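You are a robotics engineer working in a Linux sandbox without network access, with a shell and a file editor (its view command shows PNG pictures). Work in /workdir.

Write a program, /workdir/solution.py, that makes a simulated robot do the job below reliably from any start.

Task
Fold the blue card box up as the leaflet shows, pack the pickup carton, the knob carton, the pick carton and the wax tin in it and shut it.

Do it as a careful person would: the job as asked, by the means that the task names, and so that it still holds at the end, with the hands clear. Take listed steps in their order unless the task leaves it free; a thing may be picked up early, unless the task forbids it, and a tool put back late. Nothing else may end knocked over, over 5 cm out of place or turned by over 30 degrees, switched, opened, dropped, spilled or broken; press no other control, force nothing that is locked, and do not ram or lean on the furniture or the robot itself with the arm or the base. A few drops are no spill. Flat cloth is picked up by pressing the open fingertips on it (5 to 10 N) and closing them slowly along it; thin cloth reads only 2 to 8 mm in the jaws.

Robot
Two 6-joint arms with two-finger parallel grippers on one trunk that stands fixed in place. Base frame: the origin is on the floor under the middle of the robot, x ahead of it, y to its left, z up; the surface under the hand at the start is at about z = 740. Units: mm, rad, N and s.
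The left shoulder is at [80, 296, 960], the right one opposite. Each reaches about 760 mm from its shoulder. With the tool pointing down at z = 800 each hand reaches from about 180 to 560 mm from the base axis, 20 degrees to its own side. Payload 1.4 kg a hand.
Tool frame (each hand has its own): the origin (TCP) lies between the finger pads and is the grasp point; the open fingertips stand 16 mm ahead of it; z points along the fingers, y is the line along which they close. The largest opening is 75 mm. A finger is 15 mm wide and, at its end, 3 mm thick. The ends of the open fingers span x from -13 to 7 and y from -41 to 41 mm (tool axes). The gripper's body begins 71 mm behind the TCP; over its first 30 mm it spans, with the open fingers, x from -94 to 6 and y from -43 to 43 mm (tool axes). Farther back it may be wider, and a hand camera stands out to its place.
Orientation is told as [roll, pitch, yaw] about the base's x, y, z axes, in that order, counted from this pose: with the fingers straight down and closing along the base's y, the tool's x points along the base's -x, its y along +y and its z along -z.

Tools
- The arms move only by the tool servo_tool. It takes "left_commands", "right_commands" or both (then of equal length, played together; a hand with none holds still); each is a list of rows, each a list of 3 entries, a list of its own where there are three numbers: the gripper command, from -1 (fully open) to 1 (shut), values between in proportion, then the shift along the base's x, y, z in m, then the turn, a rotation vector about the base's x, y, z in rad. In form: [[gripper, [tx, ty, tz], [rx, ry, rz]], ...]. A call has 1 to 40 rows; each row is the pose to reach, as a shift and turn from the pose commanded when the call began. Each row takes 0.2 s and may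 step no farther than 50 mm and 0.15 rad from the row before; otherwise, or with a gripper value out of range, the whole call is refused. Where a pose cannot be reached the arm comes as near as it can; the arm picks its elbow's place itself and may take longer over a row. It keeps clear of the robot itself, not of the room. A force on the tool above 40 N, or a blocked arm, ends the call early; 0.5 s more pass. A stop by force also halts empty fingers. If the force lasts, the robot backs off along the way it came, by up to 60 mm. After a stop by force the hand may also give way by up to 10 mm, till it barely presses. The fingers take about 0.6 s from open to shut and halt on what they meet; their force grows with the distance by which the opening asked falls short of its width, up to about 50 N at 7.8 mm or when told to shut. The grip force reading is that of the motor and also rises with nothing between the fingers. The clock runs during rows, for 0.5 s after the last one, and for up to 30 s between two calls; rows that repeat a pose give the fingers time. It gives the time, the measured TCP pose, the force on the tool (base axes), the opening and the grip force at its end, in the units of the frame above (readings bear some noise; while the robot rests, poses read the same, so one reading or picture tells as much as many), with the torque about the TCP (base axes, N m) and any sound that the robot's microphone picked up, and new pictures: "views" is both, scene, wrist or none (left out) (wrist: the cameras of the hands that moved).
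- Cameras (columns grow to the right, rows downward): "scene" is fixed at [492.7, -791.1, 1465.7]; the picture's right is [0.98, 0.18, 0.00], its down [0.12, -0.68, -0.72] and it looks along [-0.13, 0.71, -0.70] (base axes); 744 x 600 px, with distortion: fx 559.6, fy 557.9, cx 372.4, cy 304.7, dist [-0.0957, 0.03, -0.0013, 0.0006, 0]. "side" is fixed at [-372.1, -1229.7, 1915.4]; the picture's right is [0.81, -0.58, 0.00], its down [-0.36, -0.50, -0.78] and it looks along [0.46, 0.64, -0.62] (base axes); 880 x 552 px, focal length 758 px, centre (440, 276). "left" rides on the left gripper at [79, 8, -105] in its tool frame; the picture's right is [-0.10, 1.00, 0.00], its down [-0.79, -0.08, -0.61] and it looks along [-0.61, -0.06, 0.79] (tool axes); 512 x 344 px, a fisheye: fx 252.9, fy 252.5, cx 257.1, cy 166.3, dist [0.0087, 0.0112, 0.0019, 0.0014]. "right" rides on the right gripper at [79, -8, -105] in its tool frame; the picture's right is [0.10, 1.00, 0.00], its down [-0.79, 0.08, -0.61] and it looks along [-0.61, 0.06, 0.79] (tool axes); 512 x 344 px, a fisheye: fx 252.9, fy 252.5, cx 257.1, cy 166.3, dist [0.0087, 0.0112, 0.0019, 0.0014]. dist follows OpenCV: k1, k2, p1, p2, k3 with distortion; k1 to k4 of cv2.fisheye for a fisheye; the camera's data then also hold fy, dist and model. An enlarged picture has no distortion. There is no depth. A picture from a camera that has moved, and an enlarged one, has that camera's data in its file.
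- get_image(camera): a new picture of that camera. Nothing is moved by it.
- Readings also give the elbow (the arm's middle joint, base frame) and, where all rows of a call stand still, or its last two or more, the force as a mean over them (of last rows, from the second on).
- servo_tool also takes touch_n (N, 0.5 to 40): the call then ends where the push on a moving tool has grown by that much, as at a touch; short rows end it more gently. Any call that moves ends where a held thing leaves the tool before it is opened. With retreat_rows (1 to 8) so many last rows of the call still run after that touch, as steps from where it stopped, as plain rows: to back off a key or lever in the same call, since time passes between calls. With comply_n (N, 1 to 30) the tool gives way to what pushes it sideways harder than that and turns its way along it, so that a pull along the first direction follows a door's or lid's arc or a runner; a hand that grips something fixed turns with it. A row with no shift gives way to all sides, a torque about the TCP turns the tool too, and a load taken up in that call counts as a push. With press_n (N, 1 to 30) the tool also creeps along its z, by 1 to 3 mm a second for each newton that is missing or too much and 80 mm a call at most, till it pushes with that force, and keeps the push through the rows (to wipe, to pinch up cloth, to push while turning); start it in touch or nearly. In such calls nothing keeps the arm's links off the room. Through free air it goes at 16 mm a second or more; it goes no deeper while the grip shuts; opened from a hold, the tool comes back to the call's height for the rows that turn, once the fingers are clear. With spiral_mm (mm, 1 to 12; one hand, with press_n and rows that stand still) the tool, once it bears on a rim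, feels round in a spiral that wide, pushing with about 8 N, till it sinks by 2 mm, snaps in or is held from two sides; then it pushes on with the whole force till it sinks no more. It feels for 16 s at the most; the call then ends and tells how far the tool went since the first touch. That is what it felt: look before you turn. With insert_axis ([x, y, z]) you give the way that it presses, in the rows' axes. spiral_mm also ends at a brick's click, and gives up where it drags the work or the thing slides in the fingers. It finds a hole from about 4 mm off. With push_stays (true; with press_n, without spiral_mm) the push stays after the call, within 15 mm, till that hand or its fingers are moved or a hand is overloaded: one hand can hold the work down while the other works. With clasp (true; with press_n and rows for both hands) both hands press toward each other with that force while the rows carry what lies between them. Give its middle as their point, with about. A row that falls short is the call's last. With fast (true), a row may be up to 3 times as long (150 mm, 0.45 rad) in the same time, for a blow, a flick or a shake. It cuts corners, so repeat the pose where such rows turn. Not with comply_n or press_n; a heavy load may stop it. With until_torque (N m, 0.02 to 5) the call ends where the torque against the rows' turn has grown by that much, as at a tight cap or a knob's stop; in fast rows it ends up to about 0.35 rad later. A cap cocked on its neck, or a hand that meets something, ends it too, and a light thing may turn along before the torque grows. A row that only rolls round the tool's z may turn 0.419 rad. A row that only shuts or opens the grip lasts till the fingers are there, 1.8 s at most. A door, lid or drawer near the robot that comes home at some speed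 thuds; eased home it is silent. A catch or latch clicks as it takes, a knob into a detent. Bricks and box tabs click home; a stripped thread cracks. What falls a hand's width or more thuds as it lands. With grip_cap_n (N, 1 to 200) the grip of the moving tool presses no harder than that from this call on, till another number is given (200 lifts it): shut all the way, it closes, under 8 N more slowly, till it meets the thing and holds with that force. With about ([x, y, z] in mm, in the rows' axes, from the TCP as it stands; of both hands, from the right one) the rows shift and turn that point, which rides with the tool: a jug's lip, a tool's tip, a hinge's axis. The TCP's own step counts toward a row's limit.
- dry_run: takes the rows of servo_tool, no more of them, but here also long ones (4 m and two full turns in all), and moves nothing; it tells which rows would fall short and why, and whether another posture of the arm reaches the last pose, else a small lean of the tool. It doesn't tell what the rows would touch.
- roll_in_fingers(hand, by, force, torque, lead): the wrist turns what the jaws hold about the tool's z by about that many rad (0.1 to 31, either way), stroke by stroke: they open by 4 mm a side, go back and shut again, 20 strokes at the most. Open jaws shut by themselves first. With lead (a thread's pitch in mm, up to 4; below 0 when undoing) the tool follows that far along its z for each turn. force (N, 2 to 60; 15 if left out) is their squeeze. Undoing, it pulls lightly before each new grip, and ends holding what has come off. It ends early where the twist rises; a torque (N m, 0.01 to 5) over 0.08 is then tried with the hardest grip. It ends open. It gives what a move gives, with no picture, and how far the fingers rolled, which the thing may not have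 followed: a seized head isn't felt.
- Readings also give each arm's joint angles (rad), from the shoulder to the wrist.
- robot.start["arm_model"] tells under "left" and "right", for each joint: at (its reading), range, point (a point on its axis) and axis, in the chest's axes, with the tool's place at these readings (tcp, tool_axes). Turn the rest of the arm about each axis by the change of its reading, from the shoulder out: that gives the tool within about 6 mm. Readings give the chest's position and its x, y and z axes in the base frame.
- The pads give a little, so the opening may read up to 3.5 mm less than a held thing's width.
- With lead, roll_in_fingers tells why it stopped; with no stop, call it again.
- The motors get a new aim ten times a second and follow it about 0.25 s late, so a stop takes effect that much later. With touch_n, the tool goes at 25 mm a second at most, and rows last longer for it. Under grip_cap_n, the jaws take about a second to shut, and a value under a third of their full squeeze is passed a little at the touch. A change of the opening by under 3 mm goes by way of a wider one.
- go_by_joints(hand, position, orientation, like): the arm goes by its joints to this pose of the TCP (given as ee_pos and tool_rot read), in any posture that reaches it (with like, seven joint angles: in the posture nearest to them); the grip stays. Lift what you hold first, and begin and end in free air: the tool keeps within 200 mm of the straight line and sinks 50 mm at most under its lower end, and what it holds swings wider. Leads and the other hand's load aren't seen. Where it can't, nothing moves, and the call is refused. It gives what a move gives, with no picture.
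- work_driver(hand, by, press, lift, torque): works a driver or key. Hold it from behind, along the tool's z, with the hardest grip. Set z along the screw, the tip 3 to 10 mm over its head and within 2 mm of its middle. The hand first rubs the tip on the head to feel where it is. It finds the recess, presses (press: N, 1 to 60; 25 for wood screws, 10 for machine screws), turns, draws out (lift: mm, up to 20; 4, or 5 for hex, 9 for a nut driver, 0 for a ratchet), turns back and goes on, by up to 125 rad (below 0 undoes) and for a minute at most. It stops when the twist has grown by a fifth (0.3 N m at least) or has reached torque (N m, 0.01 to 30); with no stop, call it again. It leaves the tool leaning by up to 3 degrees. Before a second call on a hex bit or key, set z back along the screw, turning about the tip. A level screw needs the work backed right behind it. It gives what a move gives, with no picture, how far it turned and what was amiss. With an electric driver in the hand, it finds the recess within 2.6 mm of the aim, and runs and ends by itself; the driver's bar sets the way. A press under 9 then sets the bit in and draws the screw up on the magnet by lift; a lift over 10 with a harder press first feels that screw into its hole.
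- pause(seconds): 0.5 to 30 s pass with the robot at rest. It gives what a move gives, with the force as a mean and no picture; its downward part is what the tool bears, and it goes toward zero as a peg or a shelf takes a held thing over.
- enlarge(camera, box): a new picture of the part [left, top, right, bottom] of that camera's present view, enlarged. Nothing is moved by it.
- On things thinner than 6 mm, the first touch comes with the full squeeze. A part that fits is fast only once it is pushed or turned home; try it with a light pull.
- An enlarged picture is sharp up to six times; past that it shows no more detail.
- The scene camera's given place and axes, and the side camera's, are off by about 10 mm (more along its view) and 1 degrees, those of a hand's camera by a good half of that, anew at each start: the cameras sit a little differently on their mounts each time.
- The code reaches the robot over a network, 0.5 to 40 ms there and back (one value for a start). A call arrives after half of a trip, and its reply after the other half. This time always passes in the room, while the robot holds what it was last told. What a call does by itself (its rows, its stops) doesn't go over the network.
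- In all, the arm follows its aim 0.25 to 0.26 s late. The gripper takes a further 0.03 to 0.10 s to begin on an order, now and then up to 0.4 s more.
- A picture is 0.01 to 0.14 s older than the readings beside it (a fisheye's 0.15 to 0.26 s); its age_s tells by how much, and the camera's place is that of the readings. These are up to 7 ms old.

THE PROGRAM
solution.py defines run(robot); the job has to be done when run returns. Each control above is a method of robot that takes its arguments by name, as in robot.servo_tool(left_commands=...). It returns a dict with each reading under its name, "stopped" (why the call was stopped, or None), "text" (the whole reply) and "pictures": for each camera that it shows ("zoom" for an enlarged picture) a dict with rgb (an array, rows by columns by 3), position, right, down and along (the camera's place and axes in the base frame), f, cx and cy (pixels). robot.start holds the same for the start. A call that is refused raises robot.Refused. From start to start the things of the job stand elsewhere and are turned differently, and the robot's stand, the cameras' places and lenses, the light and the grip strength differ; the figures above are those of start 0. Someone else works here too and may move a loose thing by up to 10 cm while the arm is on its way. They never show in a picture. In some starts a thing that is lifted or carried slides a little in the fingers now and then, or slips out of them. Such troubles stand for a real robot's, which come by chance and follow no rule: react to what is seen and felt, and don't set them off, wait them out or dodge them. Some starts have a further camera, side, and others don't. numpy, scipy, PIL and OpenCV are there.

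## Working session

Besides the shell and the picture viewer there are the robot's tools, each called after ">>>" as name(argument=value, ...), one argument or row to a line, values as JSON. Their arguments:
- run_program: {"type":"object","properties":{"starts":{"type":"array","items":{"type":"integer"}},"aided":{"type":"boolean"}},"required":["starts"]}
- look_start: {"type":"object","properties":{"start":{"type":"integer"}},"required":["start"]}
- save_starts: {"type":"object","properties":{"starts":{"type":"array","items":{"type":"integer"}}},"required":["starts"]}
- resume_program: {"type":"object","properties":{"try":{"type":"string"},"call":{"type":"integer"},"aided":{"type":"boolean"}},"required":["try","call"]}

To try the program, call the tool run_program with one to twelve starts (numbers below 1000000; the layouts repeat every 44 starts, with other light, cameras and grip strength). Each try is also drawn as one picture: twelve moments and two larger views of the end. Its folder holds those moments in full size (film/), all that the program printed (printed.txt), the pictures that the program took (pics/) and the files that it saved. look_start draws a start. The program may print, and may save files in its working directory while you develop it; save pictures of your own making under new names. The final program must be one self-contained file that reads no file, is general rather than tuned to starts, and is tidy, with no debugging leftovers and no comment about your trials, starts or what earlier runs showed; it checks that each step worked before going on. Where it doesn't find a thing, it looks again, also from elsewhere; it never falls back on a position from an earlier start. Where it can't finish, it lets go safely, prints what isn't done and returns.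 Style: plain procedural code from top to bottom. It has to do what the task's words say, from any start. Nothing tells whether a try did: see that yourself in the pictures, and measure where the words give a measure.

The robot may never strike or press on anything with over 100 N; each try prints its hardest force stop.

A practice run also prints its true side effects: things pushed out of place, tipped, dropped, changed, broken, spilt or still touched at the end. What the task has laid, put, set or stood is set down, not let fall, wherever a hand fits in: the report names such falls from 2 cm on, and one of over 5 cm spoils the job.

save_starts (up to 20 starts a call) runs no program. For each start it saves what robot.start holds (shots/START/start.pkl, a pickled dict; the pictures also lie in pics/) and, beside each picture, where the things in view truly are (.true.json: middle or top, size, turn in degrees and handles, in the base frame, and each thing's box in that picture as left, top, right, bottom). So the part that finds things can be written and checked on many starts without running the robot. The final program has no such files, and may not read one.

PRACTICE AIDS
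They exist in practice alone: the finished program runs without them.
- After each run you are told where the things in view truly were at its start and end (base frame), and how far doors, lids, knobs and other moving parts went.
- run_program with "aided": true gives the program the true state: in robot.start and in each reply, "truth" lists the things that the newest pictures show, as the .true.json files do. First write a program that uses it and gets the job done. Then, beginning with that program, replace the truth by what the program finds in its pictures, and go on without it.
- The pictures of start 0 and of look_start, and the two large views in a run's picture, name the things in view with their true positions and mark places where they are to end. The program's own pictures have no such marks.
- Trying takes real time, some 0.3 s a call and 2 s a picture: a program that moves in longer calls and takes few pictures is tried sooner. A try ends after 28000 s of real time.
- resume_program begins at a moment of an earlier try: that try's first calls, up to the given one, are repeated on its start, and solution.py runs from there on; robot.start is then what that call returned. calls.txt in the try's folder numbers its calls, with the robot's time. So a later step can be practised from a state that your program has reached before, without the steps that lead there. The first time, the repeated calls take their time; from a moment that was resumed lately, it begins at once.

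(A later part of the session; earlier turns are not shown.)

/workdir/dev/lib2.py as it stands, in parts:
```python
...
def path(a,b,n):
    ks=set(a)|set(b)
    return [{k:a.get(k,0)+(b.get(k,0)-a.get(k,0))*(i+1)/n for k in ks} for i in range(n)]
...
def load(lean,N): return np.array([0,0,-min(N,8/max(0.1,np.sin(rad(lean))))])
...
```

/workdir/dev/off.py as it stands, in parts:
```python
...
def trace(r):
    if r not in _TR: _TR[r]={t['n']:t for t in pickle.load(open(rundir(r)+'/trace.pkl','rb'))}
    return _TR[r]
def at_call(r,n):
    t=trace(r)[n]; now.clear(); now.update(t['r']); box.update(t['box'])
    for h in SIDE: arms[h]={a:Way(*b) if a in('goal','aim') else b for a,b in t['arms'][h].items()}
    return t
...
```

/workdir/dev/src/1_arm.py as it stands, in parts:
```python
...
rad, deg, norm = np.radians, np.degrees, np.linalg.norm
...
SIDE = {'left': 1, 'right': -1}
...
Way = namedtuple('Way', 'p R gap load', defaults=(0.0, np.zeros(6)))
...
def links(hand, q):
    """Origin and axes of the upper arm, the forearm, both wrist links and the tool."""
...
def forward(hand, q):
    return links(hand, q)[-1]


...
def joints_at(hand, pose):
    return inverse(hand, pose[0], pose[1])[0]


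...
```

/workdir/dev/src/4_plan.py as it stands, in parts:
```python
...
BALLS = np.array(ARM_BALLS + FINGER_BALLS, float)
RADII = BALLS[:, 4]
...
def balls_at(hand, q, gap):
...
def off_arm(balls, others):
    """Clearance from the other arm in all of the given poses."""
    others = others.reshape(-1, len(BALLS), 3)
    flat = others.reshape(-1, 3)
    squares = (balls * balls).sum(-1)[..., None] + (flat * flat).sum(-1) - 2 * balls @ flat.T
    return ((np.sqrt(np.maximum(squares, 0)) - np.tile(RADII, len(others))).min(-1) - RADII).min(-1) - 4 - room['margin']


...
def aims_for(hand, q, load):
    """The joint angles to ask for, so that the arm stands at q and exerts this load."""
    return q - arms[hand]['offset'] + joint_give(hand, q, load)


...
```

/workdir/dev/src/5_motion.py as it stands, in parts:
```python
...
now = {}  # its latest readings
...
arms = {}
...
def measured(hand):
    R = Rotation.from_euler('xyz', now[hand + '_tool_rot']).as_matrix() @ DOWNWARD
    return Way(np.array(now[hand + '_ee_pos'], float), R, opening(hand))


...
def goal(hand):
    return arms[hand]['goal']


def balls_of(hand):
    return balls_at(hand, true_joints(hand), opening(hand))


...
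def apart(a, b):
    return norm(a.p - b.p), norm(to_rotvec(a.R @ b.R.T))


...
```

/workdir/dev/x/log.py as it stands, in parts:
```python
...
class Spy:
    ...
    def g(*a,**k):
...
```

```bash
cd /workdir/dev; cat > /tmp/a.py <<'E'
exec(open('/workdir/dev/off.py').read())
rows=[]
for d in sorted(glob.glob('/workdir/runs/09[0-2]_start*')+glob.glob('/workdir/runs/08[5-9]_start*')):
    r=os.path.basename(d)
    if not os.path.exists(d+'/trace.pkl'): continue
    tr=trace(r)
    for n in sorted(tr):
        t=tr[n]
        if t['name']!='servo_tool' or n+1 not in tr or n-1 not in tr: continue
        h='left' if 'left_commands' in t['k'] else 'right'
        at_call(r,n-1); m0=measured(h); t0=now['time']
        at_call(r,n); g=goal(h); m=measured(h); st=now.get('stopped')
        if st and 'blocked' not in st or norm(g.load[:3])<9: continue
        if st:
            q=joints_at(h,g); aim=Way(*forward(h,aims_for(h,q,g.load)+arms[h]['lead'])); m=Way(*forward(h,q-arms[h]['offset']))
        else: aim=Way(*tr[n+1]['arms'][h]['aim'])
        a=apart(m,aim); dq=deg(joints_at(h,aim)-joints_at(h,m)); k=t['k'][h+'_commands']
        if k<3: continue
        rows.append((a[0],deg(a[1]),bool(st),r[:3]+r[9:],n,h[0],dq,k,'dt %.2f'%(now['time']-t0-0.2*k),'d',aim.p-m.p,'moved %.0f'%norm(m.p-m0.p),'lean %.0f'%deg(np.arccos(-m.R[2,2])),norm(g.load[:3]),np.array(now[h+'_wrist_force'])))
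for x in sorted(rows,key=lambda x:-x[1])[:48]: print('%.0f mm %.1f deg'%x[:2],'BLK' if x[2] else '   ',*x[3:-2],'%.0fN'%x[-2],x[-1])
E
python3 /tmp/a.py
```

```text
59 mm 26.1 deg     08710 158 r [ -3.2   2.2   9.9 -23.7   4.2 -26.4] 20 dt 0.60 d [  5.1 -30.9 -50.4] moved 44 lean 14 14N [-1.6 -1.4  2.2]
124 mm 21.1 deg     0917 57 l [-0.2  6.4  3.4 10.9 -3.6  1.8] 9 dt 0.60 d [-50.1  82.8 -78.1] moved 11 lean 28 17N [ 0.5 -0.6 17.6]
131 mm 20.7 deg     09110 143 l [-0.4  7.4  3.7  9.3 -3.   1.2] 9 dt 0.50 d [-49.   82.1 -89.6] moved 9 lean 30 17N [-1.4  2.  18.8]
130 mm 20.5 deg     09110 164 l [-0.2  6.8  4.2  9.1 -3.2  1.6] 9 dt 0.50 d [-50.4  81.7 -87.3] moved 11 lean 29 17N [-0.4  0.6 17.8]
126 mm 20.5 deg     0910 347 l [-0.3  6.9  3.6  9.7 -2.6  1.7] 9 dt 0.50 d [-49.5  81.4 -81.8] moved 6 lean 29 17N [ 0.9 -0.4 18.4]
127 mm 20.3 deg     0910 226 l [-0.   7.   4.1  8.9 -3.   1.7] 9 dt 0.60 d [-52.7  80.6 -82.6] moved 9 lean 28 17N [-0.9 -1.3 19.6]
126 mm 20.1 deg     0910 298 l [-0.2  6.8  4.2  8.8 -2.9  1.7] 9 dt 0.50 d [-50.9  80.5 -82.1] moved 7 lean 28 17N [-1.   1.1 18.9]
125 mm 19.9 deg     0910 251 l [-0.2  7.   4.   8.7 -3.   1.7] 9 dt 0.50 d [-50.   80.  -81.8] moved 7 lean 28 17N [-0.8  1.9 19.4]
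42 mm 19.8 deg     0877 167 r [  3.4  -5.    9.2  -8.1   8.1 -14. ] 3 dt 0.50 d [-35.7 -18.5 -12.9] moved 7 lean 10 16N [-0.7 -0.3 -3.6]
123 mm 19.7 deg     0910 323 l [-0.3  7.1  3.5  8.7 -3.2  1.5] 9 dt 0.50 d [-49.1  77.2 -82.3] moved 7 lean 28 17N [-1.4  0.8 20.3]
48 mm 19.7 deg     0877 166 r [  3.4  -2.9   9.6  -9.4   8.  -14.2] 7 dt -0.50 d [-41.2 -18.5 -17.8] moved 4 lean 9 11N [ 0.  -0.5  3. ]
103 mm 19.6 deg     0877 64 r [ 0.4  3.7  3.1 12.5  1.4 -2.2] 13 dt 0.60 d [-85.6 -24.1 -51.9] moved 20 lean 34 13N [ 2.9  0.1 12.9]
123 mm 19.6 deg     0910 274 l [-0.4  7.   4.1  8.3 -3.2  1.1] 9 dt 0.50 d [-48.5  78.7 -81.8] moved 7 lean 28 17N [ 0.3 -0.6 18.8]
112 mm 19.4 deg     0870 84 r [ 0.3  4.3  3.9 10.9  2.7 -2.9] 13 dt 0.60 d [-76.3 -44.2 -69.2] moved 26 lean 37 13N [ 2.5  0.7 13.8]
48 mm 19.3 deg     0877 176 r [  2.4  -1.5  10.5 -11.6   6.3 -15.5] 13 dt 0.60 d [-39.3 -12.5 -24.6] moved 98 lean 30 13N [-4.2 -2.7  5.5]
132 mm 19.1 deg     09110 96 l [-0.1  8.   4.5  6.6  0.2  0.3] 9 dt 0.50 d [-35.6  81.8 -97.3] moved 7 lean 29 17N [-2.8  3.9 20.5]
129 mm 19.0 deg     0877 113 l [1.6 8.9 4.7 5.3 1.8 2.5] 9 dt 0.50 d [-42.9  85.4 -86.1] moved 55 lean 27 17N [ 3.9 -6.7  4.6]
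129 mm 18.9 deg     0877 132 l [1.6 8.6 5.4 4.8 2.  2.7] 9 dt 0.60 d [-43.3  87.  -85.5] moved 59 lean 27 17N [ 1.8 -3.9  6.5]
112 mm 18.8 deg BLK 0917 93 l [ 0.2  5.2  3.5  9.7 -3.5  1.9] 9 dt 1.10 d [-48.5  71.9 -71. ] moved 9 lean 29 17N [0.  0.  1.6]
112 mm 18.8 deg BLK 0917 82 l [ 0.3  5.2  3.5  9.7 -3.4  1.9] 9 dt 1.00 d [-48.8  71.8 -70.7] moved 9 lean 29 17N [ 0.6 -0.6  1.3]
112 mm 18.8 deg BLK 0917 117 l [-0.3  5.2  3.5  9.6 -3.6  1.4] 9 dt 1.00 d [-45.3  73.4 -71.5] moved 10 lean 29 17N [ 1.5 -1.6  1.3]
119 mm 18.7 deg     0910 143 l [-0.1  7.2  3.7  7.7  2.3 -1. ] 9 dt 0.50 d [-47.4  74.3 -79.9] moved 8 lean 28 17N [ 1.4 -1.4 18.6]
125 mm 18.4 deg     0877 94 l [1.6 9.  4.5 4.8 1.8 2.4] 9 dt 0.70 d [-42.5  81.8 -85. ] moved 59 lean 27 17N [ 1.  -1.6  6.6]
123 mm 18.4 deg BLK 09210 591 l [ 0.   5.7  3.1  9.5  2.2 -1.6] 8 dt 1.00 d [-37.4  68.2 -95.6] moved 8 lean 42 12N [ 0.4 -1.4  0.7]
124 mm 18.3 deg BLK 09210 562 l [ 0.   5.8  3.4  9.1  1.8 -1. ] 8 dt 1.00 d [-38.4  68.4 -96.4] moved 9 lean 42 12N [ 0.8 -0.2  1.5]
110 mm 18.3 deg BLK 0917 106 l [ 0.   5.2  3.6  9.  -3.6  1.8] 9 dt 1.00 d [-46.2  70.8 -71.1] moved 10 lean 29 17N [ 1.  -0.5  0.9]
101 mm 18.3 deg     0910 198 r [-0.1  3.7  3.3 11.1  2.3 -2.2] 13 dt 0.60 d [-78.  -26.1 -58.6] moved 25 lean 36 13N [ 2.9  1.8 10.9]
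97 mm 18.3 deg BLK 0877 41 r [ 0.4  3.4  3.1 11.5  1.8 -1.8] 13 dt 1.00 d [-78.8 -23.5 -51.3] moved 19 lean 35 13N [ 1.5 -0.1  0.5]
121 mm 18.2 deg     09210 512 l [-0.2  6.6  3.6  7.8  3.1 -0.9] 9 dt 0.50 d [-32.7  74.2 -90.2] moved 7 lean 30 17N [ 1.3 -1.1 15.9]
116 mm 18.2 deg     0927 106 l [ 0.1  5.9  3.5  8.5  3.  -1.3] 9 dt 0.60 d [-41.6  71.9 -80.6] moved 10 lean 29 17N [ 0.3 -0.6 16.1]
96 mm 18.2 deg BLK 0917 43 r [ 0.4  3.3  3.1 11.5  1.8 -1.8] 13 dt 1.10 d [-78.8 -22.9 -50.8] moved 18 lean 35 13N [ 1.2  0.7 -0.6]
121 mm 18.1 deg BLK 09210 548 l [ 0.1  5.9  2.7  9.5  1.8 -1.1] 8 dt 1.00 d [-38.5  66.2 -93.9] moved 8 lean 42 12N [ 0.6 -0.5  0.6]
79 mm 18.0 deg     09210 468 r [  1.6   4.7  -4.2 -11.9   3.   13.9] 24 dt 0.50 d [ 58.9  -9.  -52.2] moved 25 lean 40 13N [-12.6  -7.8  17.3]
116 mm 18.0 deg     09210 115 l [ 0.1  7.1  3.5  7.3 -1.8  1.2] 9 dt 0.50 d [-40.   73.5 -80.5] moved 9 lean 29 17N [-0.4  0.5 19.6]
120 mm 18.0 deg BLK 09210 534 l [-0.2  5.8  2.6  9.4  2.4 -1.4] 8 dt 1.00 d [-33.8  67.4 -93.2] moved 8 lean 42 12N [ 0.8 -1.6  1. ]
99 mm 17.7 deg     0910 216 r [ 0.1  3.9  3.6 10.1  3.  -1.7] 13 dt 0.60 d [-76.5 -23.6 -58.7] moved 27 lean 36 13N [ 3.9  1.9 11.9]
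121 mm 17.7 deg BLK 09210 576 l [ 0.1  5.7  3.1  8.8  1.9 -1.3] 8 dt 1.10 d [-37.   65.6 -94.4] moved 8 lean 42 12N [ 0.3 -0.6  0.6]
118 mm 17.6 deg     08710 150 l [-0.   7.5  3.5  5.2  7.3 -0.4] 9 dt 0.50 d [-37.7  66.3 -90. ] moved 9 lean 16 18N [ 0.9 -1.  19.4]
96 mm 17.6 deg     0910 176 r [-0.2  3.4  3.5 10.7  3.4 -2. ] 13 dt 0.50 d [-74.2 -24.6 -56.4] moved 26 lean 37 13N [ 4.6  1.7 10.1]
119 mm 17.6 deg     08710 81 l [-0.2  7.4  3.9  4.6  7.5 -0.4] 9 dt 0.60 d [-37.1  67.2 -90.5] moved 11 lean 16 18N [ 1.7 -1.3 19.2]
97 mm 17.5 deg BLK 0915 123 r [ 0.5  3.   3.2 10.7  0.5 -2.3] 13 dt 1.20 d [-73.8 -27.6 -56.8] moved 18 lean 34 13N [-1.5  0.3  0.9]
97 mm 17.5 deg BLK 0915 101 r [ 0.5  3.   3.2 10.8  0.5 -2.3] 13 dt 1.50 d [-73.5 -27.9 -56.7] moved 18 lean 35 13N [2.3 1.2 0.2]
114 mm 17.4 deg     09210 51 l [ 0.1  6.8  3.9  5.4  7.4 -1.3] 9 dt 0.60 d [-31.9  68.2 -85.6] moved 11 lean 29 17N [ 0.9 -0.6 18.9]
117 mm 17.3 deg     09110 50 l [ 0.2  7.2  4.   4.8  6.7 -0.4] 9 dt 0.50 d [-40.2  64.9 -88.3] moved 13 lean 16 18N [ 1.5 -0.3 18.7]
116 mm 17.3 deg     08710 102 l [ 0.2  7.3  3.7  4.9  6.8 -0.4] 9 dt 0.50 d [-39.8  64.1 -88.5] moved 13 lean 16 18N [ 0.8 -0.6 20.3]
116 mm 17.2 deg     08710 59 l [ 0.   7.1  4.1  4.7  6.5 -0.2] 9 dt 0.60 d [-39.6  64.8 -88.1] moved 13 lean 16 18N [ 0.8 -0.8 18.3]
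117 mm 17.2 deg     09110 208 l [-0.5  7.4  3.9  5.1 -5.8  1.4] 9 dt 0.50 d [-42.6  64.4 -87.9] moved 8 lean 28 17N [-2.7  1.4 18.4]
101 mm 17.2 deg     0927 50 l [ 0.2  6.1  3.4  7.1  4.2 -0.6] 9 dt 0.50 d [-41.3  69.5 -61.1] moved 10 lean 15 18N [-0.2  1.6 20.1]
```

```bash
cd /workdir/dev; cat > /tmp/a.py <<'E'
exec(open('/workdir/dev/off.py').read())
r='092_start10'
for n in (405,406,407,429,430,431,450,451,452,453,472,473,474,475,476,477):
    t=at_call(r,n); tx=t['r']['text']; i=tx.find('time:')
    extra=[l for l in tx.split('\n') if not re.match(r'(time|left_|right_|chest)',l)]
    print(n,t['name'],t['k'],now['time'],'L',measured('left').p,goal('left').p,'R',measured('right').p,goal('right').p,'clear %.0f'%off_arm(balls_of('left'),balls_of('right')),' | '.join(extra)[:420])
E
python3 /tmp/a.py; grep -n "" /workdir/runs/092_start10/log.txt | sed -n '/ 450 /,/ 478 /p' | cut -c1-220 | head -40
```

```text
405 servo_tool {'right_commands': 7} 770.7 L [293.2 323.3 989.2] [290. 330. 990.] R [ 277.9 -332.8  990.9] [ 290. -330.  990.] clear 547 right joints allow a turn about the tool's z of: [2.269, -2.094]
406 servo_tool {'left_commands': 24} 775.9 L [ 339.4 -233.9  858.1] [ 334.3 -243.8  802.1] R [ 278.1 -333.1  991.1] [ 290. -330.  990.] clear -3 left hand out of reach, approached as far as the arm can: row 23 (row 23: the arm would meet the other arm; short by 40.0 mm and 0.105 rad) | left joints allow a turn about the tool's z of: [0.524, 0.0]
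407 servo_tool {'left_commands': 1, 'views': 'wrist'} 776.6 L [ 339.6 -233.9  858.3] [ 334.3 -243.8  802.1] R [ 278.1 -333.1  991.1] [ 290. -330.  990.] clear -3 left joints allow a turn about the tool's z of: [0.524, 0.0]
429 servo_tool {'right_commands': 1, 'views': 'wrist'} 808.9 L [ 336.1 -242.9  817. ] [ 334.5 -244.4  765.1] R [ 482.1 -286.2  839.9] [ 495.7 -271.6  842.7] clear 57 right joints allow a turn about the tool's z of: [0.698, -0.349]
430 servo_tool {'left_commands': 6} 810.4 L [ 337.8 -245.1  858.1] [ 384.5 -210.4  802.1] R [ 482.2 -286.2  840. ] [ 494.5 -269.7  843. ] clear 57 left hand out of reach, approached as far as the arm can: row 1 (row 1: the arm would meet the other arm; short by 7.0 mm and 0.0 rad) | left joints allow a turn about the tool's z of: [0.524, 0.0]
431 servo_tool {'left_commands': 1, 'views': 'wrist'} 811.2 L [ 337.7 -245.   858.1] [ 384.5 -210.4  802.1] R [ 482.3 -286.2  840.1] [ 494.5 -269.7  843. ] clear 57 left joints allow a turn about the tool's z of: [0.524, 0.0]
450 servo_tool {'right_commands': 1, 'views': 'wrist'} 846.7 L [ 339.7 -237.7  823.2] [ 385.6 -210.   765.1] R [ 471.4 -285.   835. ] [ 482.3 -275.5  839. ] clear 76 right joints allow a turn about the tool's z of: [0.524, -3.665]
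451 servo_tool {'left_commands': 27} 850.8 L [ 344.5 -249.3  916.8] [290. 330. 990.] R [ 471.5 -284.8  835.4] [ 482.7 -276.5  838.6] clear 41 left hand out of reach, approached as far as the arm can: row 3 (row 3: the arm would meet the other arm; short by 9.0 mm and 0.0 rad) | left joints allow a turn about the tool's z of: [0.524, 0.0]
452 servo_tool {'right_commands': 17} 854.8 L [ 348.2 -175.6  867.4] [290. 330. 990.] R [ 285.  -293.7  818.8] [ 272.  -293.4  804.2] clear -10 right joints allow a turn about the tool's z of: [0.524, -1.047]
453 servo_tool {'right_commands': 1, 'views': 'wrist'} 855.5 L [ 348.1 -175.5  867.3] [290. 330. 990.] R [ 285.  -293.7  818.7] [ 272.  -293.4  804.2] clear -10 right joints allow a turn about the tool's z of: [0.524, -1.047]
472 servo_tool {'right_commands': 1, 'views': 'wrist'} 880.0 L [ 378.6 -187.1  876.9] [290. 330. 990.] R [ 248.7 -312.4  865.5] [ 281.2 -292.7  846.2] clear -10 right joints allow a turn about the tool's z of: [0.524, -0.698]
473 servo_tool {'right_commands': 22} 885.7 L [ 339.  -243.6  901.8] [290. 330. 990.] R [ 334.  -306.4 1001.7] [ 271.1 -290.   803.9] clear 3 right hand out of reach, approached as far as the arm can: row 11 (row 11: the arm would meet the other arm; short by 12.0 mm and 0.017 rad) | right joints allow a turn about the tool's z of: [0.524, 0.0]
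474 servo_tool {'right_commands': 1, 'views': 'wrist'} 886.4 L [ 339.1 -243.6  901.9] [290. 330. 990.] R [ 333.9 -306.4 1001.7] [ 271.1 -290.   803.9] clear 2 right joints allow a turn about the tool's z of: [0.524, 0.0]
475 servo_tool {'right_commands': 2} 887.2 L [ 339.2 -243.7  902.1] [290. 330. 990.] R [ 333.9 -306.4 1001.7] [ 271.3 -290.1  764.9] clear 2 right hand out of reach, approached as far as the arm can: row 1 (row 1: the arm would meet the other arm; short by 20.0 mm and 0.0 rad) | right joints allow a turn about the tool's z of: [0.524, 0.0]
476 servo_tool {'right_commands': 1} 887.9 L [ 339.2 -243.7  902.3] [290. 330. 990.] R [ 333.8 -306.4 1001.6] [ 271.3 -290.1  764.9] clear 2 right hand out of reach, approached as far as the arm can: row 1 (row 1: the arm would meet the other arm; short by 11.0 mm and 0.035 rad) | right joints allow a turn about the tool's z of: [0.524, 0.0]
477 go_by_joints {'hand': 'left', 'position': 3, 'orientation': 3, 'like': 7} 888.6 L [ 338.7 -244.   901.3] [290. 330. 990.] R [ 333.8 -306.4 1001.6] [ 271.3 -290.1  764.9] clear 2 
178: 450   847   look#73r ok 80/87 374(+5) -65(+7) 4(+1) W+=100/101
179: 450   847 fold wing- 89 158 168 (368 -60 8)
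180: 450   847  crease wing- 158 (368 -60 8) 9
181: 450   847     choose_place -> 0 (374 -65 4) 1s
182: 450   847    make_room -> P(14 {hand: right, flip: -1, along: 0, pitch: -3} None) 3s
183: 451   847    TEXT ched as far as the arm can: row 3 (row 3: the arm would meet the other arm; short by 9.0 mm and 0.0 
184: 451   851   lift wing- right {hand: right, flip: -1, along: 0, pitch: -3}
185: 453   856     look#74r ok 60/82 375(+6) -65(+7) 5(+2) IW=90/87
186: 472   880    look#75r ok 35/43 375(+6) -64(+8) 4(+1) W-=-3/0
187: 472   880     choose_place -> 0 (375 -64 4) 1s
188: 472   880    make_room -> P(17 {hand: right, flip: -1, along: 0, pitch: -3} None) 3s
189: 472   880   lift wing- right {hand: right, flip: -1, along: 0, pitch: 3}
190: 473   880      TEXT ed as far as the arm can: row 11 (row 11: the arm would meet the other arm; short by 12.0 mm and 0.0
191: 474   886     look#76r ok 57/57 375(+6) -64(+8) 4(+1)
192: 475   886    TEXT ched as far as the arm can: row 1 (row 1: the arm would meet the other arm; short by 20.0 mm and 0.0
193: 476   887    TEXT ched as far as the arm can: row 1 (row 1: the arm would meet the other arm; short by 11.0 mm and 0.0
194: 478   889    !! Setback the arm fell short
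```

```bash
cd /workdir/dev; cat > /tmp/a.py <<'E'
exec(open('/workdir/dev/off.py').read())
for d in sorted(glob.glob('/workdir/runs/09[0-2]_start*')+glob.glob('/workdir/runs/08[0-9]_start*')):
    r=os.path.basename(d)
    if not os.path.exists(d+'/trace.pkl'): continue
    tr=trace(r)
    for n in sorted(tr):
        t=tr[n]; tx=t['r']['text']
        if 'other arm' not in tx: continue
        at_call(r,n)
        q={h:joints_at(h,measured(h)) for h in SIDE}
        B={h:balls_at(h,q[h],np.array(75.)) for h in SIDE}
        D=norm(B['left'][:,None]-B['right'][None],axis=-1)-RADII[:,None]-RADII[None]
        i,j=np.unravel_index(D.argmin(),D.shape)
        m=re.search(r'\((row \d+: the arm would meet the other arm; short by [^)]*)\)',tx)
        print(r[:3]+r[9:],n,list(t['k'])[0][0],'min %.0f'%D.min(),'L',BALLS[i,:5],'R',BALLS[j,:5],'qL',deg(q['left']).round(),'qR',deg(q['right']).round(),'loads %.0f %.0f'%(norm(goal('left').load[:3]),norm(goal('right').load[:3])),m and m[1][-22:],(now['stopped'] or '')[:60])
E
python3 /tmp/a.py; sed -n 1,60p coll.py
```

```text
0915 149 r min 12 L [  4. -43.  12. -61.  12.] R [  4.  -2.  -9. -46.   9.] qL [ 53.  48.  87.  36.  82. -71.] qR [ 16.  40. 102.  36.  78. 103.] loads 18 6 y 4.0 mm and 0.017 rad 
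0915 197 r min -4 L [  4.  -5.  12. -61.  12.] R [  4.  -5. -12. -61.  12.] qL [ 62.  59.  66.  43.  92. -33.] qR [ 21.  40.  99.  40.  90. 109.] loads 18 9 y 5.0 mm and 0.017 rad 
0915 433 l min 13 L [ 2.  4. 13. -2. 41.] R [  1. 131.   0.  55.  36.] qL [ 55.  55.  59.  70.  90. -69.] qR [ 26.  56.  50.  76.  89. -58.] loads 0 0 by 17.0 mm and 0.0 rad 
0915 436 l min 13 L [ 2.  4. 13. -2. 41.] R [  1. 131.   0.  55.  36.] qL [ 55.  55.  59.  71.  90. -69.] qR [ 26.  56.  50.  76.  89. -58.] loads 0 0  by 6.0 mm and 0.0 rad 
0915 450 l min 11 L [ 2.  4. 13. -2. 41.] R [  1. 131.   0.  55.  36.] qL [ 55.  55.  59.  71.  90. -69.] qR [ 26.  55.  52.  75.  89. -58.] loads 0 0 by 16.0 mm and 0.0 rad 
0915 453 l min 10 L [ 2.  4. 13. -2. 41.] R [  1. 131.   0.  55.  36.] qL [ 55.  55.  58.  72.  90. -69.] qR [ 26.  55.  52.  75.  89. -58.] loads 0 0  by 5.0 mm and 0.0 rad 
0915 457 l min 14 L [ 2.  4. 13. -2. 41.] R [  1. 131.   0.  55.  36.] qL [ 56.  55.  58.  72.  91. -67.] qR [ 26.  56.  50.  78.  89. -58.] loads 0 0  24.0 mm and 0.105 rad 
0915 471 r min 2 L [  2.  71.   0. -79.  36.] R [  4.  -5.  35. -80.  11.] qL [ 52.  71.  45.  79.  88. -82.] qR [ 27.  56.  67.  60.  89. -58.] loads 18 3  by 3.0 mm and 0.0 rad 
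0915 489 r min 2 L [  2.  71.   0. -79.  36.] R [  4.  -5.  35. -80.  11.] qL [ 52.  70.  47.  77.  88. -82.] qR [ 27.  55.  66.  61.  88. -57.] loads 18 3  by 3.0 mm and 0.0 rad 
0917 70 r min 7 L [  4. -20.   3.   4.   3.] R [ 4.  4. -3.  4.  3.] qL [ 64.  45. 104.   3.  91. -87.] qR [ 15.  26. 124.  29.  92.  97.] loads 17 5  11.0 mm and 0.035 rad 
09210 406 l min -8 L [  2.  71.   0. -79.  36.] R [  4.  -5.  12. -61.  12.] qL [ 67.  58.  52.  42.  93. -81.] qR [ -8.   1. 101.  81.  90.  -6.] loads 0 0  40.0 mm and 0.105 rad 
09210 430 l min 67 L [  2.  67.   0. -48.  33.] R [ 1. 60.  0. 60. 30.] qL [ 68.  60.  49.  42.  93. -82.] qR [  8.  45.  75.  67.  90. -88.] loads 0 0  by 7.0 mm and 0.0 rad 
09210 451 l min 48 L [  2.  71.   0. -79.  36.] R [ 1. 60.  0. 60. 30.] qL [ 67.  60.  36.  53.  92. -82.] qR [-4. 41. 82. 61. 90. 83.] loads 0 0  by 9.0 mm and 0.0 rad 
09210 473 r min 6 L [  2.  71.   0. -79.  36.] R [  4.  -5. -12. -61.  12.] qL [ 68.  62.  36.  55.  93. -81.] qR [-9.  4. 95. 83. 93. 80.] loads 0 0  12.0 mm and 0.017 rad 
09210 475 r min 6 L [  2.  71.   0. -79.  36.] R [  4.  -5. -12. -61.  12.] qL [ 68.  62.  35.  55.  93. -81.] qR [-9.  4. 95. 83. 93. 80.] loads 0 0 by 20.0 mm and 0.0 rad 
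09210 476 r min 6 L [  2.  71.   0. -79.  36.] R [  4.  -5. -12. -61.  12.] qL [ 68.  61.  36.  55.  93. -81.] qR [-9.  4. 95. 83. 93. 80.] loads 0 0  11.0 mm and 0.035 rad 
def frames(h,q):
    s=SIDE[h]; d=np.asarray(q)-Q_REF
    R1=rot(2,-s*d[0]); P2=np.array([60,300.*s,960])+R1@[20,0,0]
    R2=R1@rot(1,d[1]); P3=P2+R2@[0,0,264]
    R3=R2@rot(1,d[2]); P4=P3+R3@[245,0,60]
    R4=R3@rot(1,d[3]); P5=P4+R4@[0,0,-74]
    R5=R4@rot(0,s*d[4]); R6=R5@rot(2,s*d[5])
    return [(P2,R2),(P3,R3),(P4,R4),(P5,R5),(P5+R6@[-44,0,-166.3],R6@R0)]
FI,SC,SR,FS=pickle.load(open('/workdir/dev/spheres.pkl','rb'))
def balls(h,pose):
    F=frames(h,ik(h,*pose)[0]); c=SC+(37.5*FS)[:,None]*[0,1,0]
    return np.array([F[i][0]+F[i][1]@x for i,x in zip(FI,c)])
def clearance(l,r):
    return (np.linalg.norm(balls('left',l)[:,None]-balls('right',r),axis=-1)-SR[:,None]-SR).min()
def body_clear(h,pose):
    b=balls(h,pose); d=np.maximum(np.maximum([-200,-480,845]-b,b-[160,480,905]),0)
    return (np.linalg.norm(d,axis=1)-SR).min()
```

```bash
cd /workdir/dev; cat > /tmp/a.py <<'E'
exec(open('/workdir/dev/off.py').read())
def upper(q,B):
    (s,R2),(e,R3)=links('right',q)[:2]
    out=[]
    for z in range(60,300,34):
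        p=s+R2@[0,0,z]; d=norm(B-p,axis=-1)-RADII; out.append(d.min())
    for x in (0,30):
        p=e+R3@[x,0,30*(x>0)]; d=norm(B-p,axis=-1)-RADII; out.append(d.min())
    return np.array(out)
r='092_start10'
for n in (430,451,429,450,508,512,530,533,520,524):
    at_call(r,n); q={h:joints_at(h,measured(h)) for h in SIDE}
    print(n,upper(q['right'],balls_at('left',q['left'],np.array(75.))).round())
# least distance ever without complaint
best=[]
for d in sorted(glob.glob('/workdir/runs/09[0-2]_start*')):
    r=os.path.basename(d)
    if not os.path.exists(d+'/trace.pkl'): continue
    for n in sorted(trace(r)):
        at_call(r,n); q={h:joints_at(h,measured(h)) for h in SIDE}
        u=upper(q['right'],balls_at('left',q['left'],np.array(75.)))
        best.append((u.min(),r,n,u.round(),'other arm' in now['text']))
for b in sorted(best,key=lambda b:b[0])[:14]: print(b[1:])
E
python3 /tmp/a.py; python3 -c "
import pickle,numpy as np
FI,SC,SR,FS=pickle.load(open('/workdir/dev/spheres.pkl','rb'))
for a in zip(FI,SC.round(),SR.round(),FS): print(*a)" | head -20
```

```text
430 [136. 110.  87.  66.  52.  50.  62.  83.  62.  73.]
451 [132. 121. 108.  84.  66.  57.  60.  71.  60.  61.]
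429 [129. 109.  91.  78.  76.  84. 100. 123. 100. 112.]
450 [144. 126. 111. 102. 102. 109. 124. 145. 124. 131.]
508 [219. 237. 249. 255. 266. 279. 296. 315. 296. 298.]
512 [246. 256. 263. 275. 289. 306. 326. 347. 326. 329.]
530 [238. 256. 265. 273. 285. 299. 316. 336. 316. 300.]
533 [264. 273. 281. 293. 307. 324. 344. 365. 344. 328.]
520 [235. 240. 243. 251. 262. 276. 294. 313. 294. 275.]
524 [230. 233. 235. 240. 250. 263. 276. 292. 276. 256.]
('091_start10', 100, array([128., 100.,  75.,  55.,  46.,  50.,  59.,  75.,  59.,  72.]), False)
('091_start10', 102, array([128., 100.,  75.,  56.,  46.,  50.,  59.,  75.,  59.,  71.]), False)
('091_start10', 101, array([128., 100.,  75.,  56.,  46.,  50.,  59.,  75.,  59.,  71.]), False)
('092_start10', 431, array([136., 109.,  86.,  65.,  52.,  50.,  62.,  83.,  62.,  73.]), False)
('092_start10', 430, array([136., 110.,  87.,  66.,  52.,  50.,  62.,  83.,  62.,  73.]), True)
('091_start10', 97, array([128., 101.,  78.,  61.,  55.,  60.,  71.,  88.,  71.,  86.]), False)
('091_start10', 98, array([128., 101.,  78.,  61.,  55.,  60.,  71.,  88.,  71.,  86.]), False)
('091_start10', 99, array([129., 102.,  79.,  62.,  55.,  61.,  72.,  88.,  72.,  86.]), False)
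('091_start5', 457, array([226., 194., 164., 135., 108.,  85.,  68.,  60.,  68.,  56.]), True)
('091_start5', 458, array([226., 195., 164., 135., 108.,  85.,  68.,  60.,  68.,  57.]), False)
('091_start5', 454, array([228., 197., 167., 138., 111.,  88.,  70.,  62.,  70.,  57.]), False)
('091_start5', 453, array([228., 197., 167., 138., 111.,  88.,  71.,  62.,  71.,  57.]), True)
('092_start10', 451, array([132., 121., 108.,  84.,  66.,  57.,  60.,  71.,  60.,  61.]), True)
('092_start10', 416, array([123.,  98.,  76.,  61.,  58.,  66.,  84., 108.,  84., 109.]), False)
1 [60.  0. 60.] 30.0 0
1 [131.  -1.  55.] 36.0 0
1 [190.   0.  60.] 28.0 0
2 [ 4. 13. -2.] 41.0 0
2 [  1. -17.  -1.] 38.0 0
2 [ 71.  -4. -79.] 36.0 0
2 [ 67.  -2. -48.] 33.0 0
3 [-10.  -5.   2.] 35.0 0
3 [  0.  -1. -26.] 31.0 0
4 [ -37.   16. -103.] 19.0 0
4 [  86.   -2. -124.] 12.0 0
4 [  41.   -0. -116.] 5.0 0
4 [ -5. -35. -79.] 9.0 0
4 [-90. -43. -81.] 8.0 0
4 [ 0. -2. 10.] 6.0 -1
4 [ -6.  -5. -21.] 6.0 -1
4 [ -6. -22. -56.] 5.0 -1
4 [-48. -13. -48.] 10.0 -1
4 [-81. -15. -58.] 12.0 -1
4 [ -7.  28. -81.] 12.0 0
```

```bash
cd /workdir/dev; nproc; cat src/7_table.py; cat /workdir/runs/092_start3/log.txt | cut -c1-170 | tail -42
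```

```text
2
# ---------------------------------------------------------------- seeing the table and the spares

# Length, width and height of each spare, and its place in the box: u, v and turn.
Item = namedtuple('Item', 'length width height slot')
ITEMS = {'pickup carton': Item(82, 46, 26, (8, 0, -90)), 'knob carton': Item(56, 36, 24, (64, 5, -90)),
         'pick carton': Item(50, 38, 18, (-52, 28, 0)), 'wax tin': Item(47, 47, 19, (-52, -33, 0))}
items = {}  # x, y and turn of the spares that are still on the table

CELL = 4.0
MAP_CORNER = np.array([60.0, -780.0])
MAP = np.stack(np.meshgrid(MAP_CORNER[0] + CELL * np.arange(200), MAP_CORNER[1] + CELL * np.arange(350)), -1)


def item_outline(name, place):
    item = ITEMS[name]
    if item.length == item.width:
        corners = np.array([(cos(a), sin(a)) for a in range(0, 360, 20)])
    else:
        corners = np.array([(-1, -1), (1, -1), (1, 1), (-1, 1)])
    return corners * [item.length / 2, item.width / 2] @ spin(2, rad(place[2]))[:2, :2].T + place[:2]


def covered(outlines):
    """The map's cells under these convex outlines."""
    cells = np.zeros(MAP.shape[:2], np.uint8)
    for corners in outlines:
        fill_hull(cells, (corners[:, :2] - MAP_CORNER) / CELL, 1)
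    return cells > 0


def footprint(states):
    return covered(outline(state, name) for state in states for name in PANELS)


def distance_to(cells):
    return CELL * np.minimum(cv2.distanceTransform((~cells).astype(np.uint8), cv2.DIST_L2, 5), 100)


def on_map(values, points):
    return sample(values, (points[..., :2] - MAP_CORNER) / CELL)


def things(but=None):
    """The cells taken by all that lies about, but for the box and the named spare."""
    return room['clutter'] | covered(item_outline(name, place) for name, place in items.items() if name != but)


def hues(shot):
    """Against the table's colour, as logarithms: green over red, blue over red, and brightness."""
    logs = np.log(shot.rgb + 6)
    hue = np.stack([logs[..., 1] - logs[..., 0], logs[..., 2] - logs[..., 0], logs.max(-1)], -1)
    x, y = np.moveaxis(on_plane(camera(shot), 0), -1, 0)
    wood = (shot.seen > 0) & (x > room['near'] + 10) & (x < room['far']) & (np.abs(y + 100) < 450) & (hue[..., 1] < -0.3)
    lens = lenses[shot.hand]
    if wood.sum() > 12000 or 'wood' not in lens:
        lens['wood'] = np.median(hue[wood if wood.any() else shot.seen > 0], 0)
    return np.moveaxis(hue - lens['wood'], -1, 0)


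def coloured(name, green, blue, bright):
    """The pixels that have a spare's colour, glare included."""
    if name == 'pickup carton':
        return (blue > 0.12) & (blue < 1.0) & (np.abs(green - 0.35 * blue) < 0.2) & (bright < 0.7 * blue - 0.55)
    if name == 'knob carton':
        return (green - 0.45 * blue > 0.2) & (blue < 0.1) & (green < 0.4)
    if name == 'pick carton':
        return (green > 0.35) & (green - 0.6 * blue > 0.05) & (blue - green < 0.35)
    return green - 0.45 * blue < -0.25


def silhouette(cam, name, place, base):
    corners = item_outline(name, place)
    return project(cam, np.array([(*c, TABLE + base + z) for c in corners for z in (0, ITEMS[name].height)]))


def fit_item(shot, name, patch, place, base):
    """Fits a spare's silhouette to a patch of pixels. Gives how well it fits, and the place."""
    cam = camera(shot)
    rows, columns = np.nonzero(patch)
    pad = int(0.6 * max(np.ptp(rows), np.ptp(columns))) + 4
    corner = np.maximum([columns.min() - pad, rows.min() - pad], 0)
    window = np.s_[corner[1]:rows.max() + pad, corner[0]:columns.max() + pad]
    zoom = max(1, 80 // pad)
    own, seen = (cv2.resize(m[window].astype(np.uint8), None, fx=zoom, fy=zoom, interpolation=cv2.INTER_NEAREST)
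                 for m in (patch, shot.seen))

    def overlap(trial):
        mask = np.zeros_like(own)
        fill_hull(mask, (silhouette(cam, name, trial, base) - corner + 0.5) * zoom - 0.5, 1)
        whole, shown, common = (cv2.countNonZero(m) for m in (mask, mask & seen, mask & own))
        return common / (shown + cv2.countNonZero(own) - common) - 0.15 * (1 - shown / max(whole, 1))
    place = max((np.r_[place, turn] for turn in range(0, 180, 15)), key=overlap)
    for step in (6, 6, 3, 3, 1.5, 1.5, 0.7):
        for axis in np.diag([1, 1, 1.5]):
            place = max((place + k * step * axis for k in (0, -1, 1)), key=overlap)
    return overlap(place), place


def foreign(green, blue, bright):
    """The pixels that are not the table, lit or shaded."""
    return (np.abs(green) > 0.17) | (np.abs(blue) > 0.28) | (bright < -1.0)


def find_item(shot, name, base=0.0):
    """How well the picture shows this spare, from 0 to 1, and where."""
    cam, item, hue = camera(shot), ITEMS[name], hues(shot)
    ground = on_plane(cam, base + 0.7 * item.height)
    table = (shot.seen > 0) & (ground[..., 0] > room['near'] - 10) & (norm(ground - cam.position[:2], axis=-1) < 560)
    mask = cv2.morphologyEx((coloured(name, *hue) & table).astype(np.uint8), cv2.MORPH_CLOSE, np.ones((3, 3)))
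    mask = cv2.morphologyEx(ndimage.binary_fill_holes(mask).astype(np.uint8), cv2.MORPH_OPEN, np.ones((4, 4)))
    count, labels, stats, _ = cv2.connectedComponentsWithStats(mask & shot.seen)
    bare = ~foreign(*hue) | (shot.blue > 0.4)
    best = (0.0, None)
    for label in np.flatnonzero(stats[1:, cv2.CC_STAT_AREA] > 80) + 1:
        patch = labels == label
        place = ground[patch].mean(0)
        area = cv2.contourArea(cv2.convexHull(silhouette(cam, name, np.r_[place, 0], base).astype(np.float32)))
        if 0.4 < stats[label, cv2.CC_STAT_AREA] / area < 1.5:
            rating, place = fit_item(shot, name, patch, place, base)
            away = cv2.distanceTransform((~patch).astype(np.uint8), cv2.DIST_L2, 3) / np.sqrt(area)
            around = bare[(away > 0.15) & (away < 0.35) & (shot.seen > 0)]
            rating *= min(1, around.sum() / (0.65 * around.size + 1))
            best = max(best, (rating, place), key=lambda found: found[0])
    return best


def map_table(shots):
    """Finds the table's near edge and marks the cells at which the pictures show something else."""
    room.update(near=box['x'] - 100, far=box['x'] + 160)
    ground = np.dstack([MAP, np.full(MAP.shape[:2], TABLE)])
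    weights, brightness, odd = [], [], []
    for shot in shots:
        cam, hue = camera(shot), hues(shot)
        pixels = project(cam, ground)
        weights.append(sample(shot.seen, pixels, 0) * (norm(ground - cam.position, axis=-1) / 300) ** -4)
        brightness.append(sample(hue[2], pixels))
        odd.append(sample(foreign(*hue).astype(np.float32), pixels))
    total = np.sum(weights, 0)
    brightness, odd = (np.sum(np.multiply(weights, values), 0) / (total + 1e-9) for values in (brightness, odd))
    x, y = MAP[0, :, 0], MAP[:, 0, 1]
    step = np.where((total[:, 4:] > 0) & (total[:, :-4] > 0), np.clip(brightness[:, 4:] - brightness[:, :-4], -1, 1), 0)
    expected = (x[2:-2] < box['x'] - 80) & (x[2:-2] > box['x'] - 280)
    room['near'] = x[2 + np.argmax(step[np.abs(y + 100) < 350].mean(0) * expected)]
    clutter = ((odd > 0.55) | (total == 0)) & (distance_to(footprint([box])) > 14) & (MAP[..., 0] > room['near'] + 20)
    room['clutter'] = ndimage.binary_opening(clutter, np.ones((2, 2)))


def sort_clutter():
    """Takes the spares off the map and finds the leaflet's foot."""
    own = distance_to(covered(item_outline(name, place) for name, place in items.items()))
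    labels = ndimage.label(room['clutter'])[0]
    small = [label for label in np.unique(labels[own < 10]) if (labels == label).sum() * CELL ** 2 < 16000]
    room['clutter'] &= ~np.isin(labels, small) & (own > 16)
    x, taken = MAP[0, :, 0], room['clutter'][np.abs(MAP[:, 0, 1] - box['y']) < 200].mean(0)
    room['far'] = x[np.argmax((taken > 0.25) & (x > box['x'] + 100) | (x == x[-1]))]


   0     0 == 0 finding the things cpu 0
  14    20 look#1r ok 141/141 413(-6) -149(-8) 8(+0)
  14    20 look#2r ok 197/197 415(-4) -148(-7) 7(-1)
  14    20 look#3l ok 155/159 417(-2) -147(-6) 7(-1)
  14    20 look#4r ok 173/175 412(-7) -151(-10) 7(-1)
  14    20 look#5l ok 90/90 411(-8) -149(-8) 7(-1)
  14    20 look#6l ok 88/91 412(-7) -149(-8) 7(-1)
  16    26 look#7l ok 128/129 412(-7) -149(-8) 7(-1)
  18    32 look#8l ok 96/101 412(-7) -147(-6) 7(-1)
  20    38 look#9l ok 157/158 412(-7) -148(-7) 7(-1)
  23    46 look#10r ok 103/104 411(-8) -149(-8) 7(-1)
  25    50 look#11r ok 144/145 413(-6) -148(-7) 7(-1)
  27    56 look#12r ok 125/125 413(-6) -148(-7) 7(-1)
  27    56 sight pickup carton
  29    60  look#13l ok 80/84 413(-6) -148(-7) 7(-1)
  29    60  item pickup carton 0.00 None [705. 116. 753.  42.]
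  31    62  look#14l ok 63/64 413(-6) -148(-7) 7(-1)
  31    62  item pickup carton 0.68 [731. 107.  40.] [705. 116. 753.  42.]
  33    65  look#15l ok 158/159 413(-6) -148(-7) 7(-1)
  33    65  item pickup carton 0.00 None [705. 116. 753.  42.]
  35    68  look#16l ok 120/122 413(-6) -148(-7) 7(-1)
  35    68  item pickup carton 0.00 None [705. 116. 753.  42.]
  37    72  look#17l ok 58/60 413(-6) -148(-7) 7(-1)
  37    72  item pickup carton 0.24 [281. 685.  76.] [705. 116. 753.  42.]
  39    75  look#18l ok 13/13 413(-6) -147(-6) 7(-1)
  39    75  item pickup carton 0.66 [723.  96.  51.] [705. 116. 753.  42.]
  41    79  look#19l ok 91/92 413(-6) -147(-6) 7(-1)
  41    79  item pickup carton 0.31 [510. 458.  53.] [705. 116. 753.  42.]
  43    82  look#20l ok 112/112 413(-6) -147(-6) 7(-1)
  43    82  item pickup carton 0.66 [719.  98.  47.] [705. 116. 753.  42.]
  45    86  look#21l ok 80/81 413(-6) -147(-6) 7(-1)
  45    86  item pickup carton 0.65 [734. 105.  44.] [705. 116. 753.  42.]
  47    89  look#22l ok 116/116 413(-6) -147(-6) 7(-1)
  47    89  item pickup carton 0.66 [729. 106.  32.] [705. 116. 753.  42.]
  49    93  look#23l ok 70/70 413(-6) -147(-6) 7(-1)
  49    93  item pickup carton 0.28 [506. 436.  94.] [705. 116. 753.  42.]
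  51    96  look#24l ok 120/135 412(-7) -146(-5) 7(-1)
  51    96  item pickup carton 0.44 [710. 100.  43.] [705. 116. 753.  42.]
  51    96  !! Failure the pickup carton cannot be found
```

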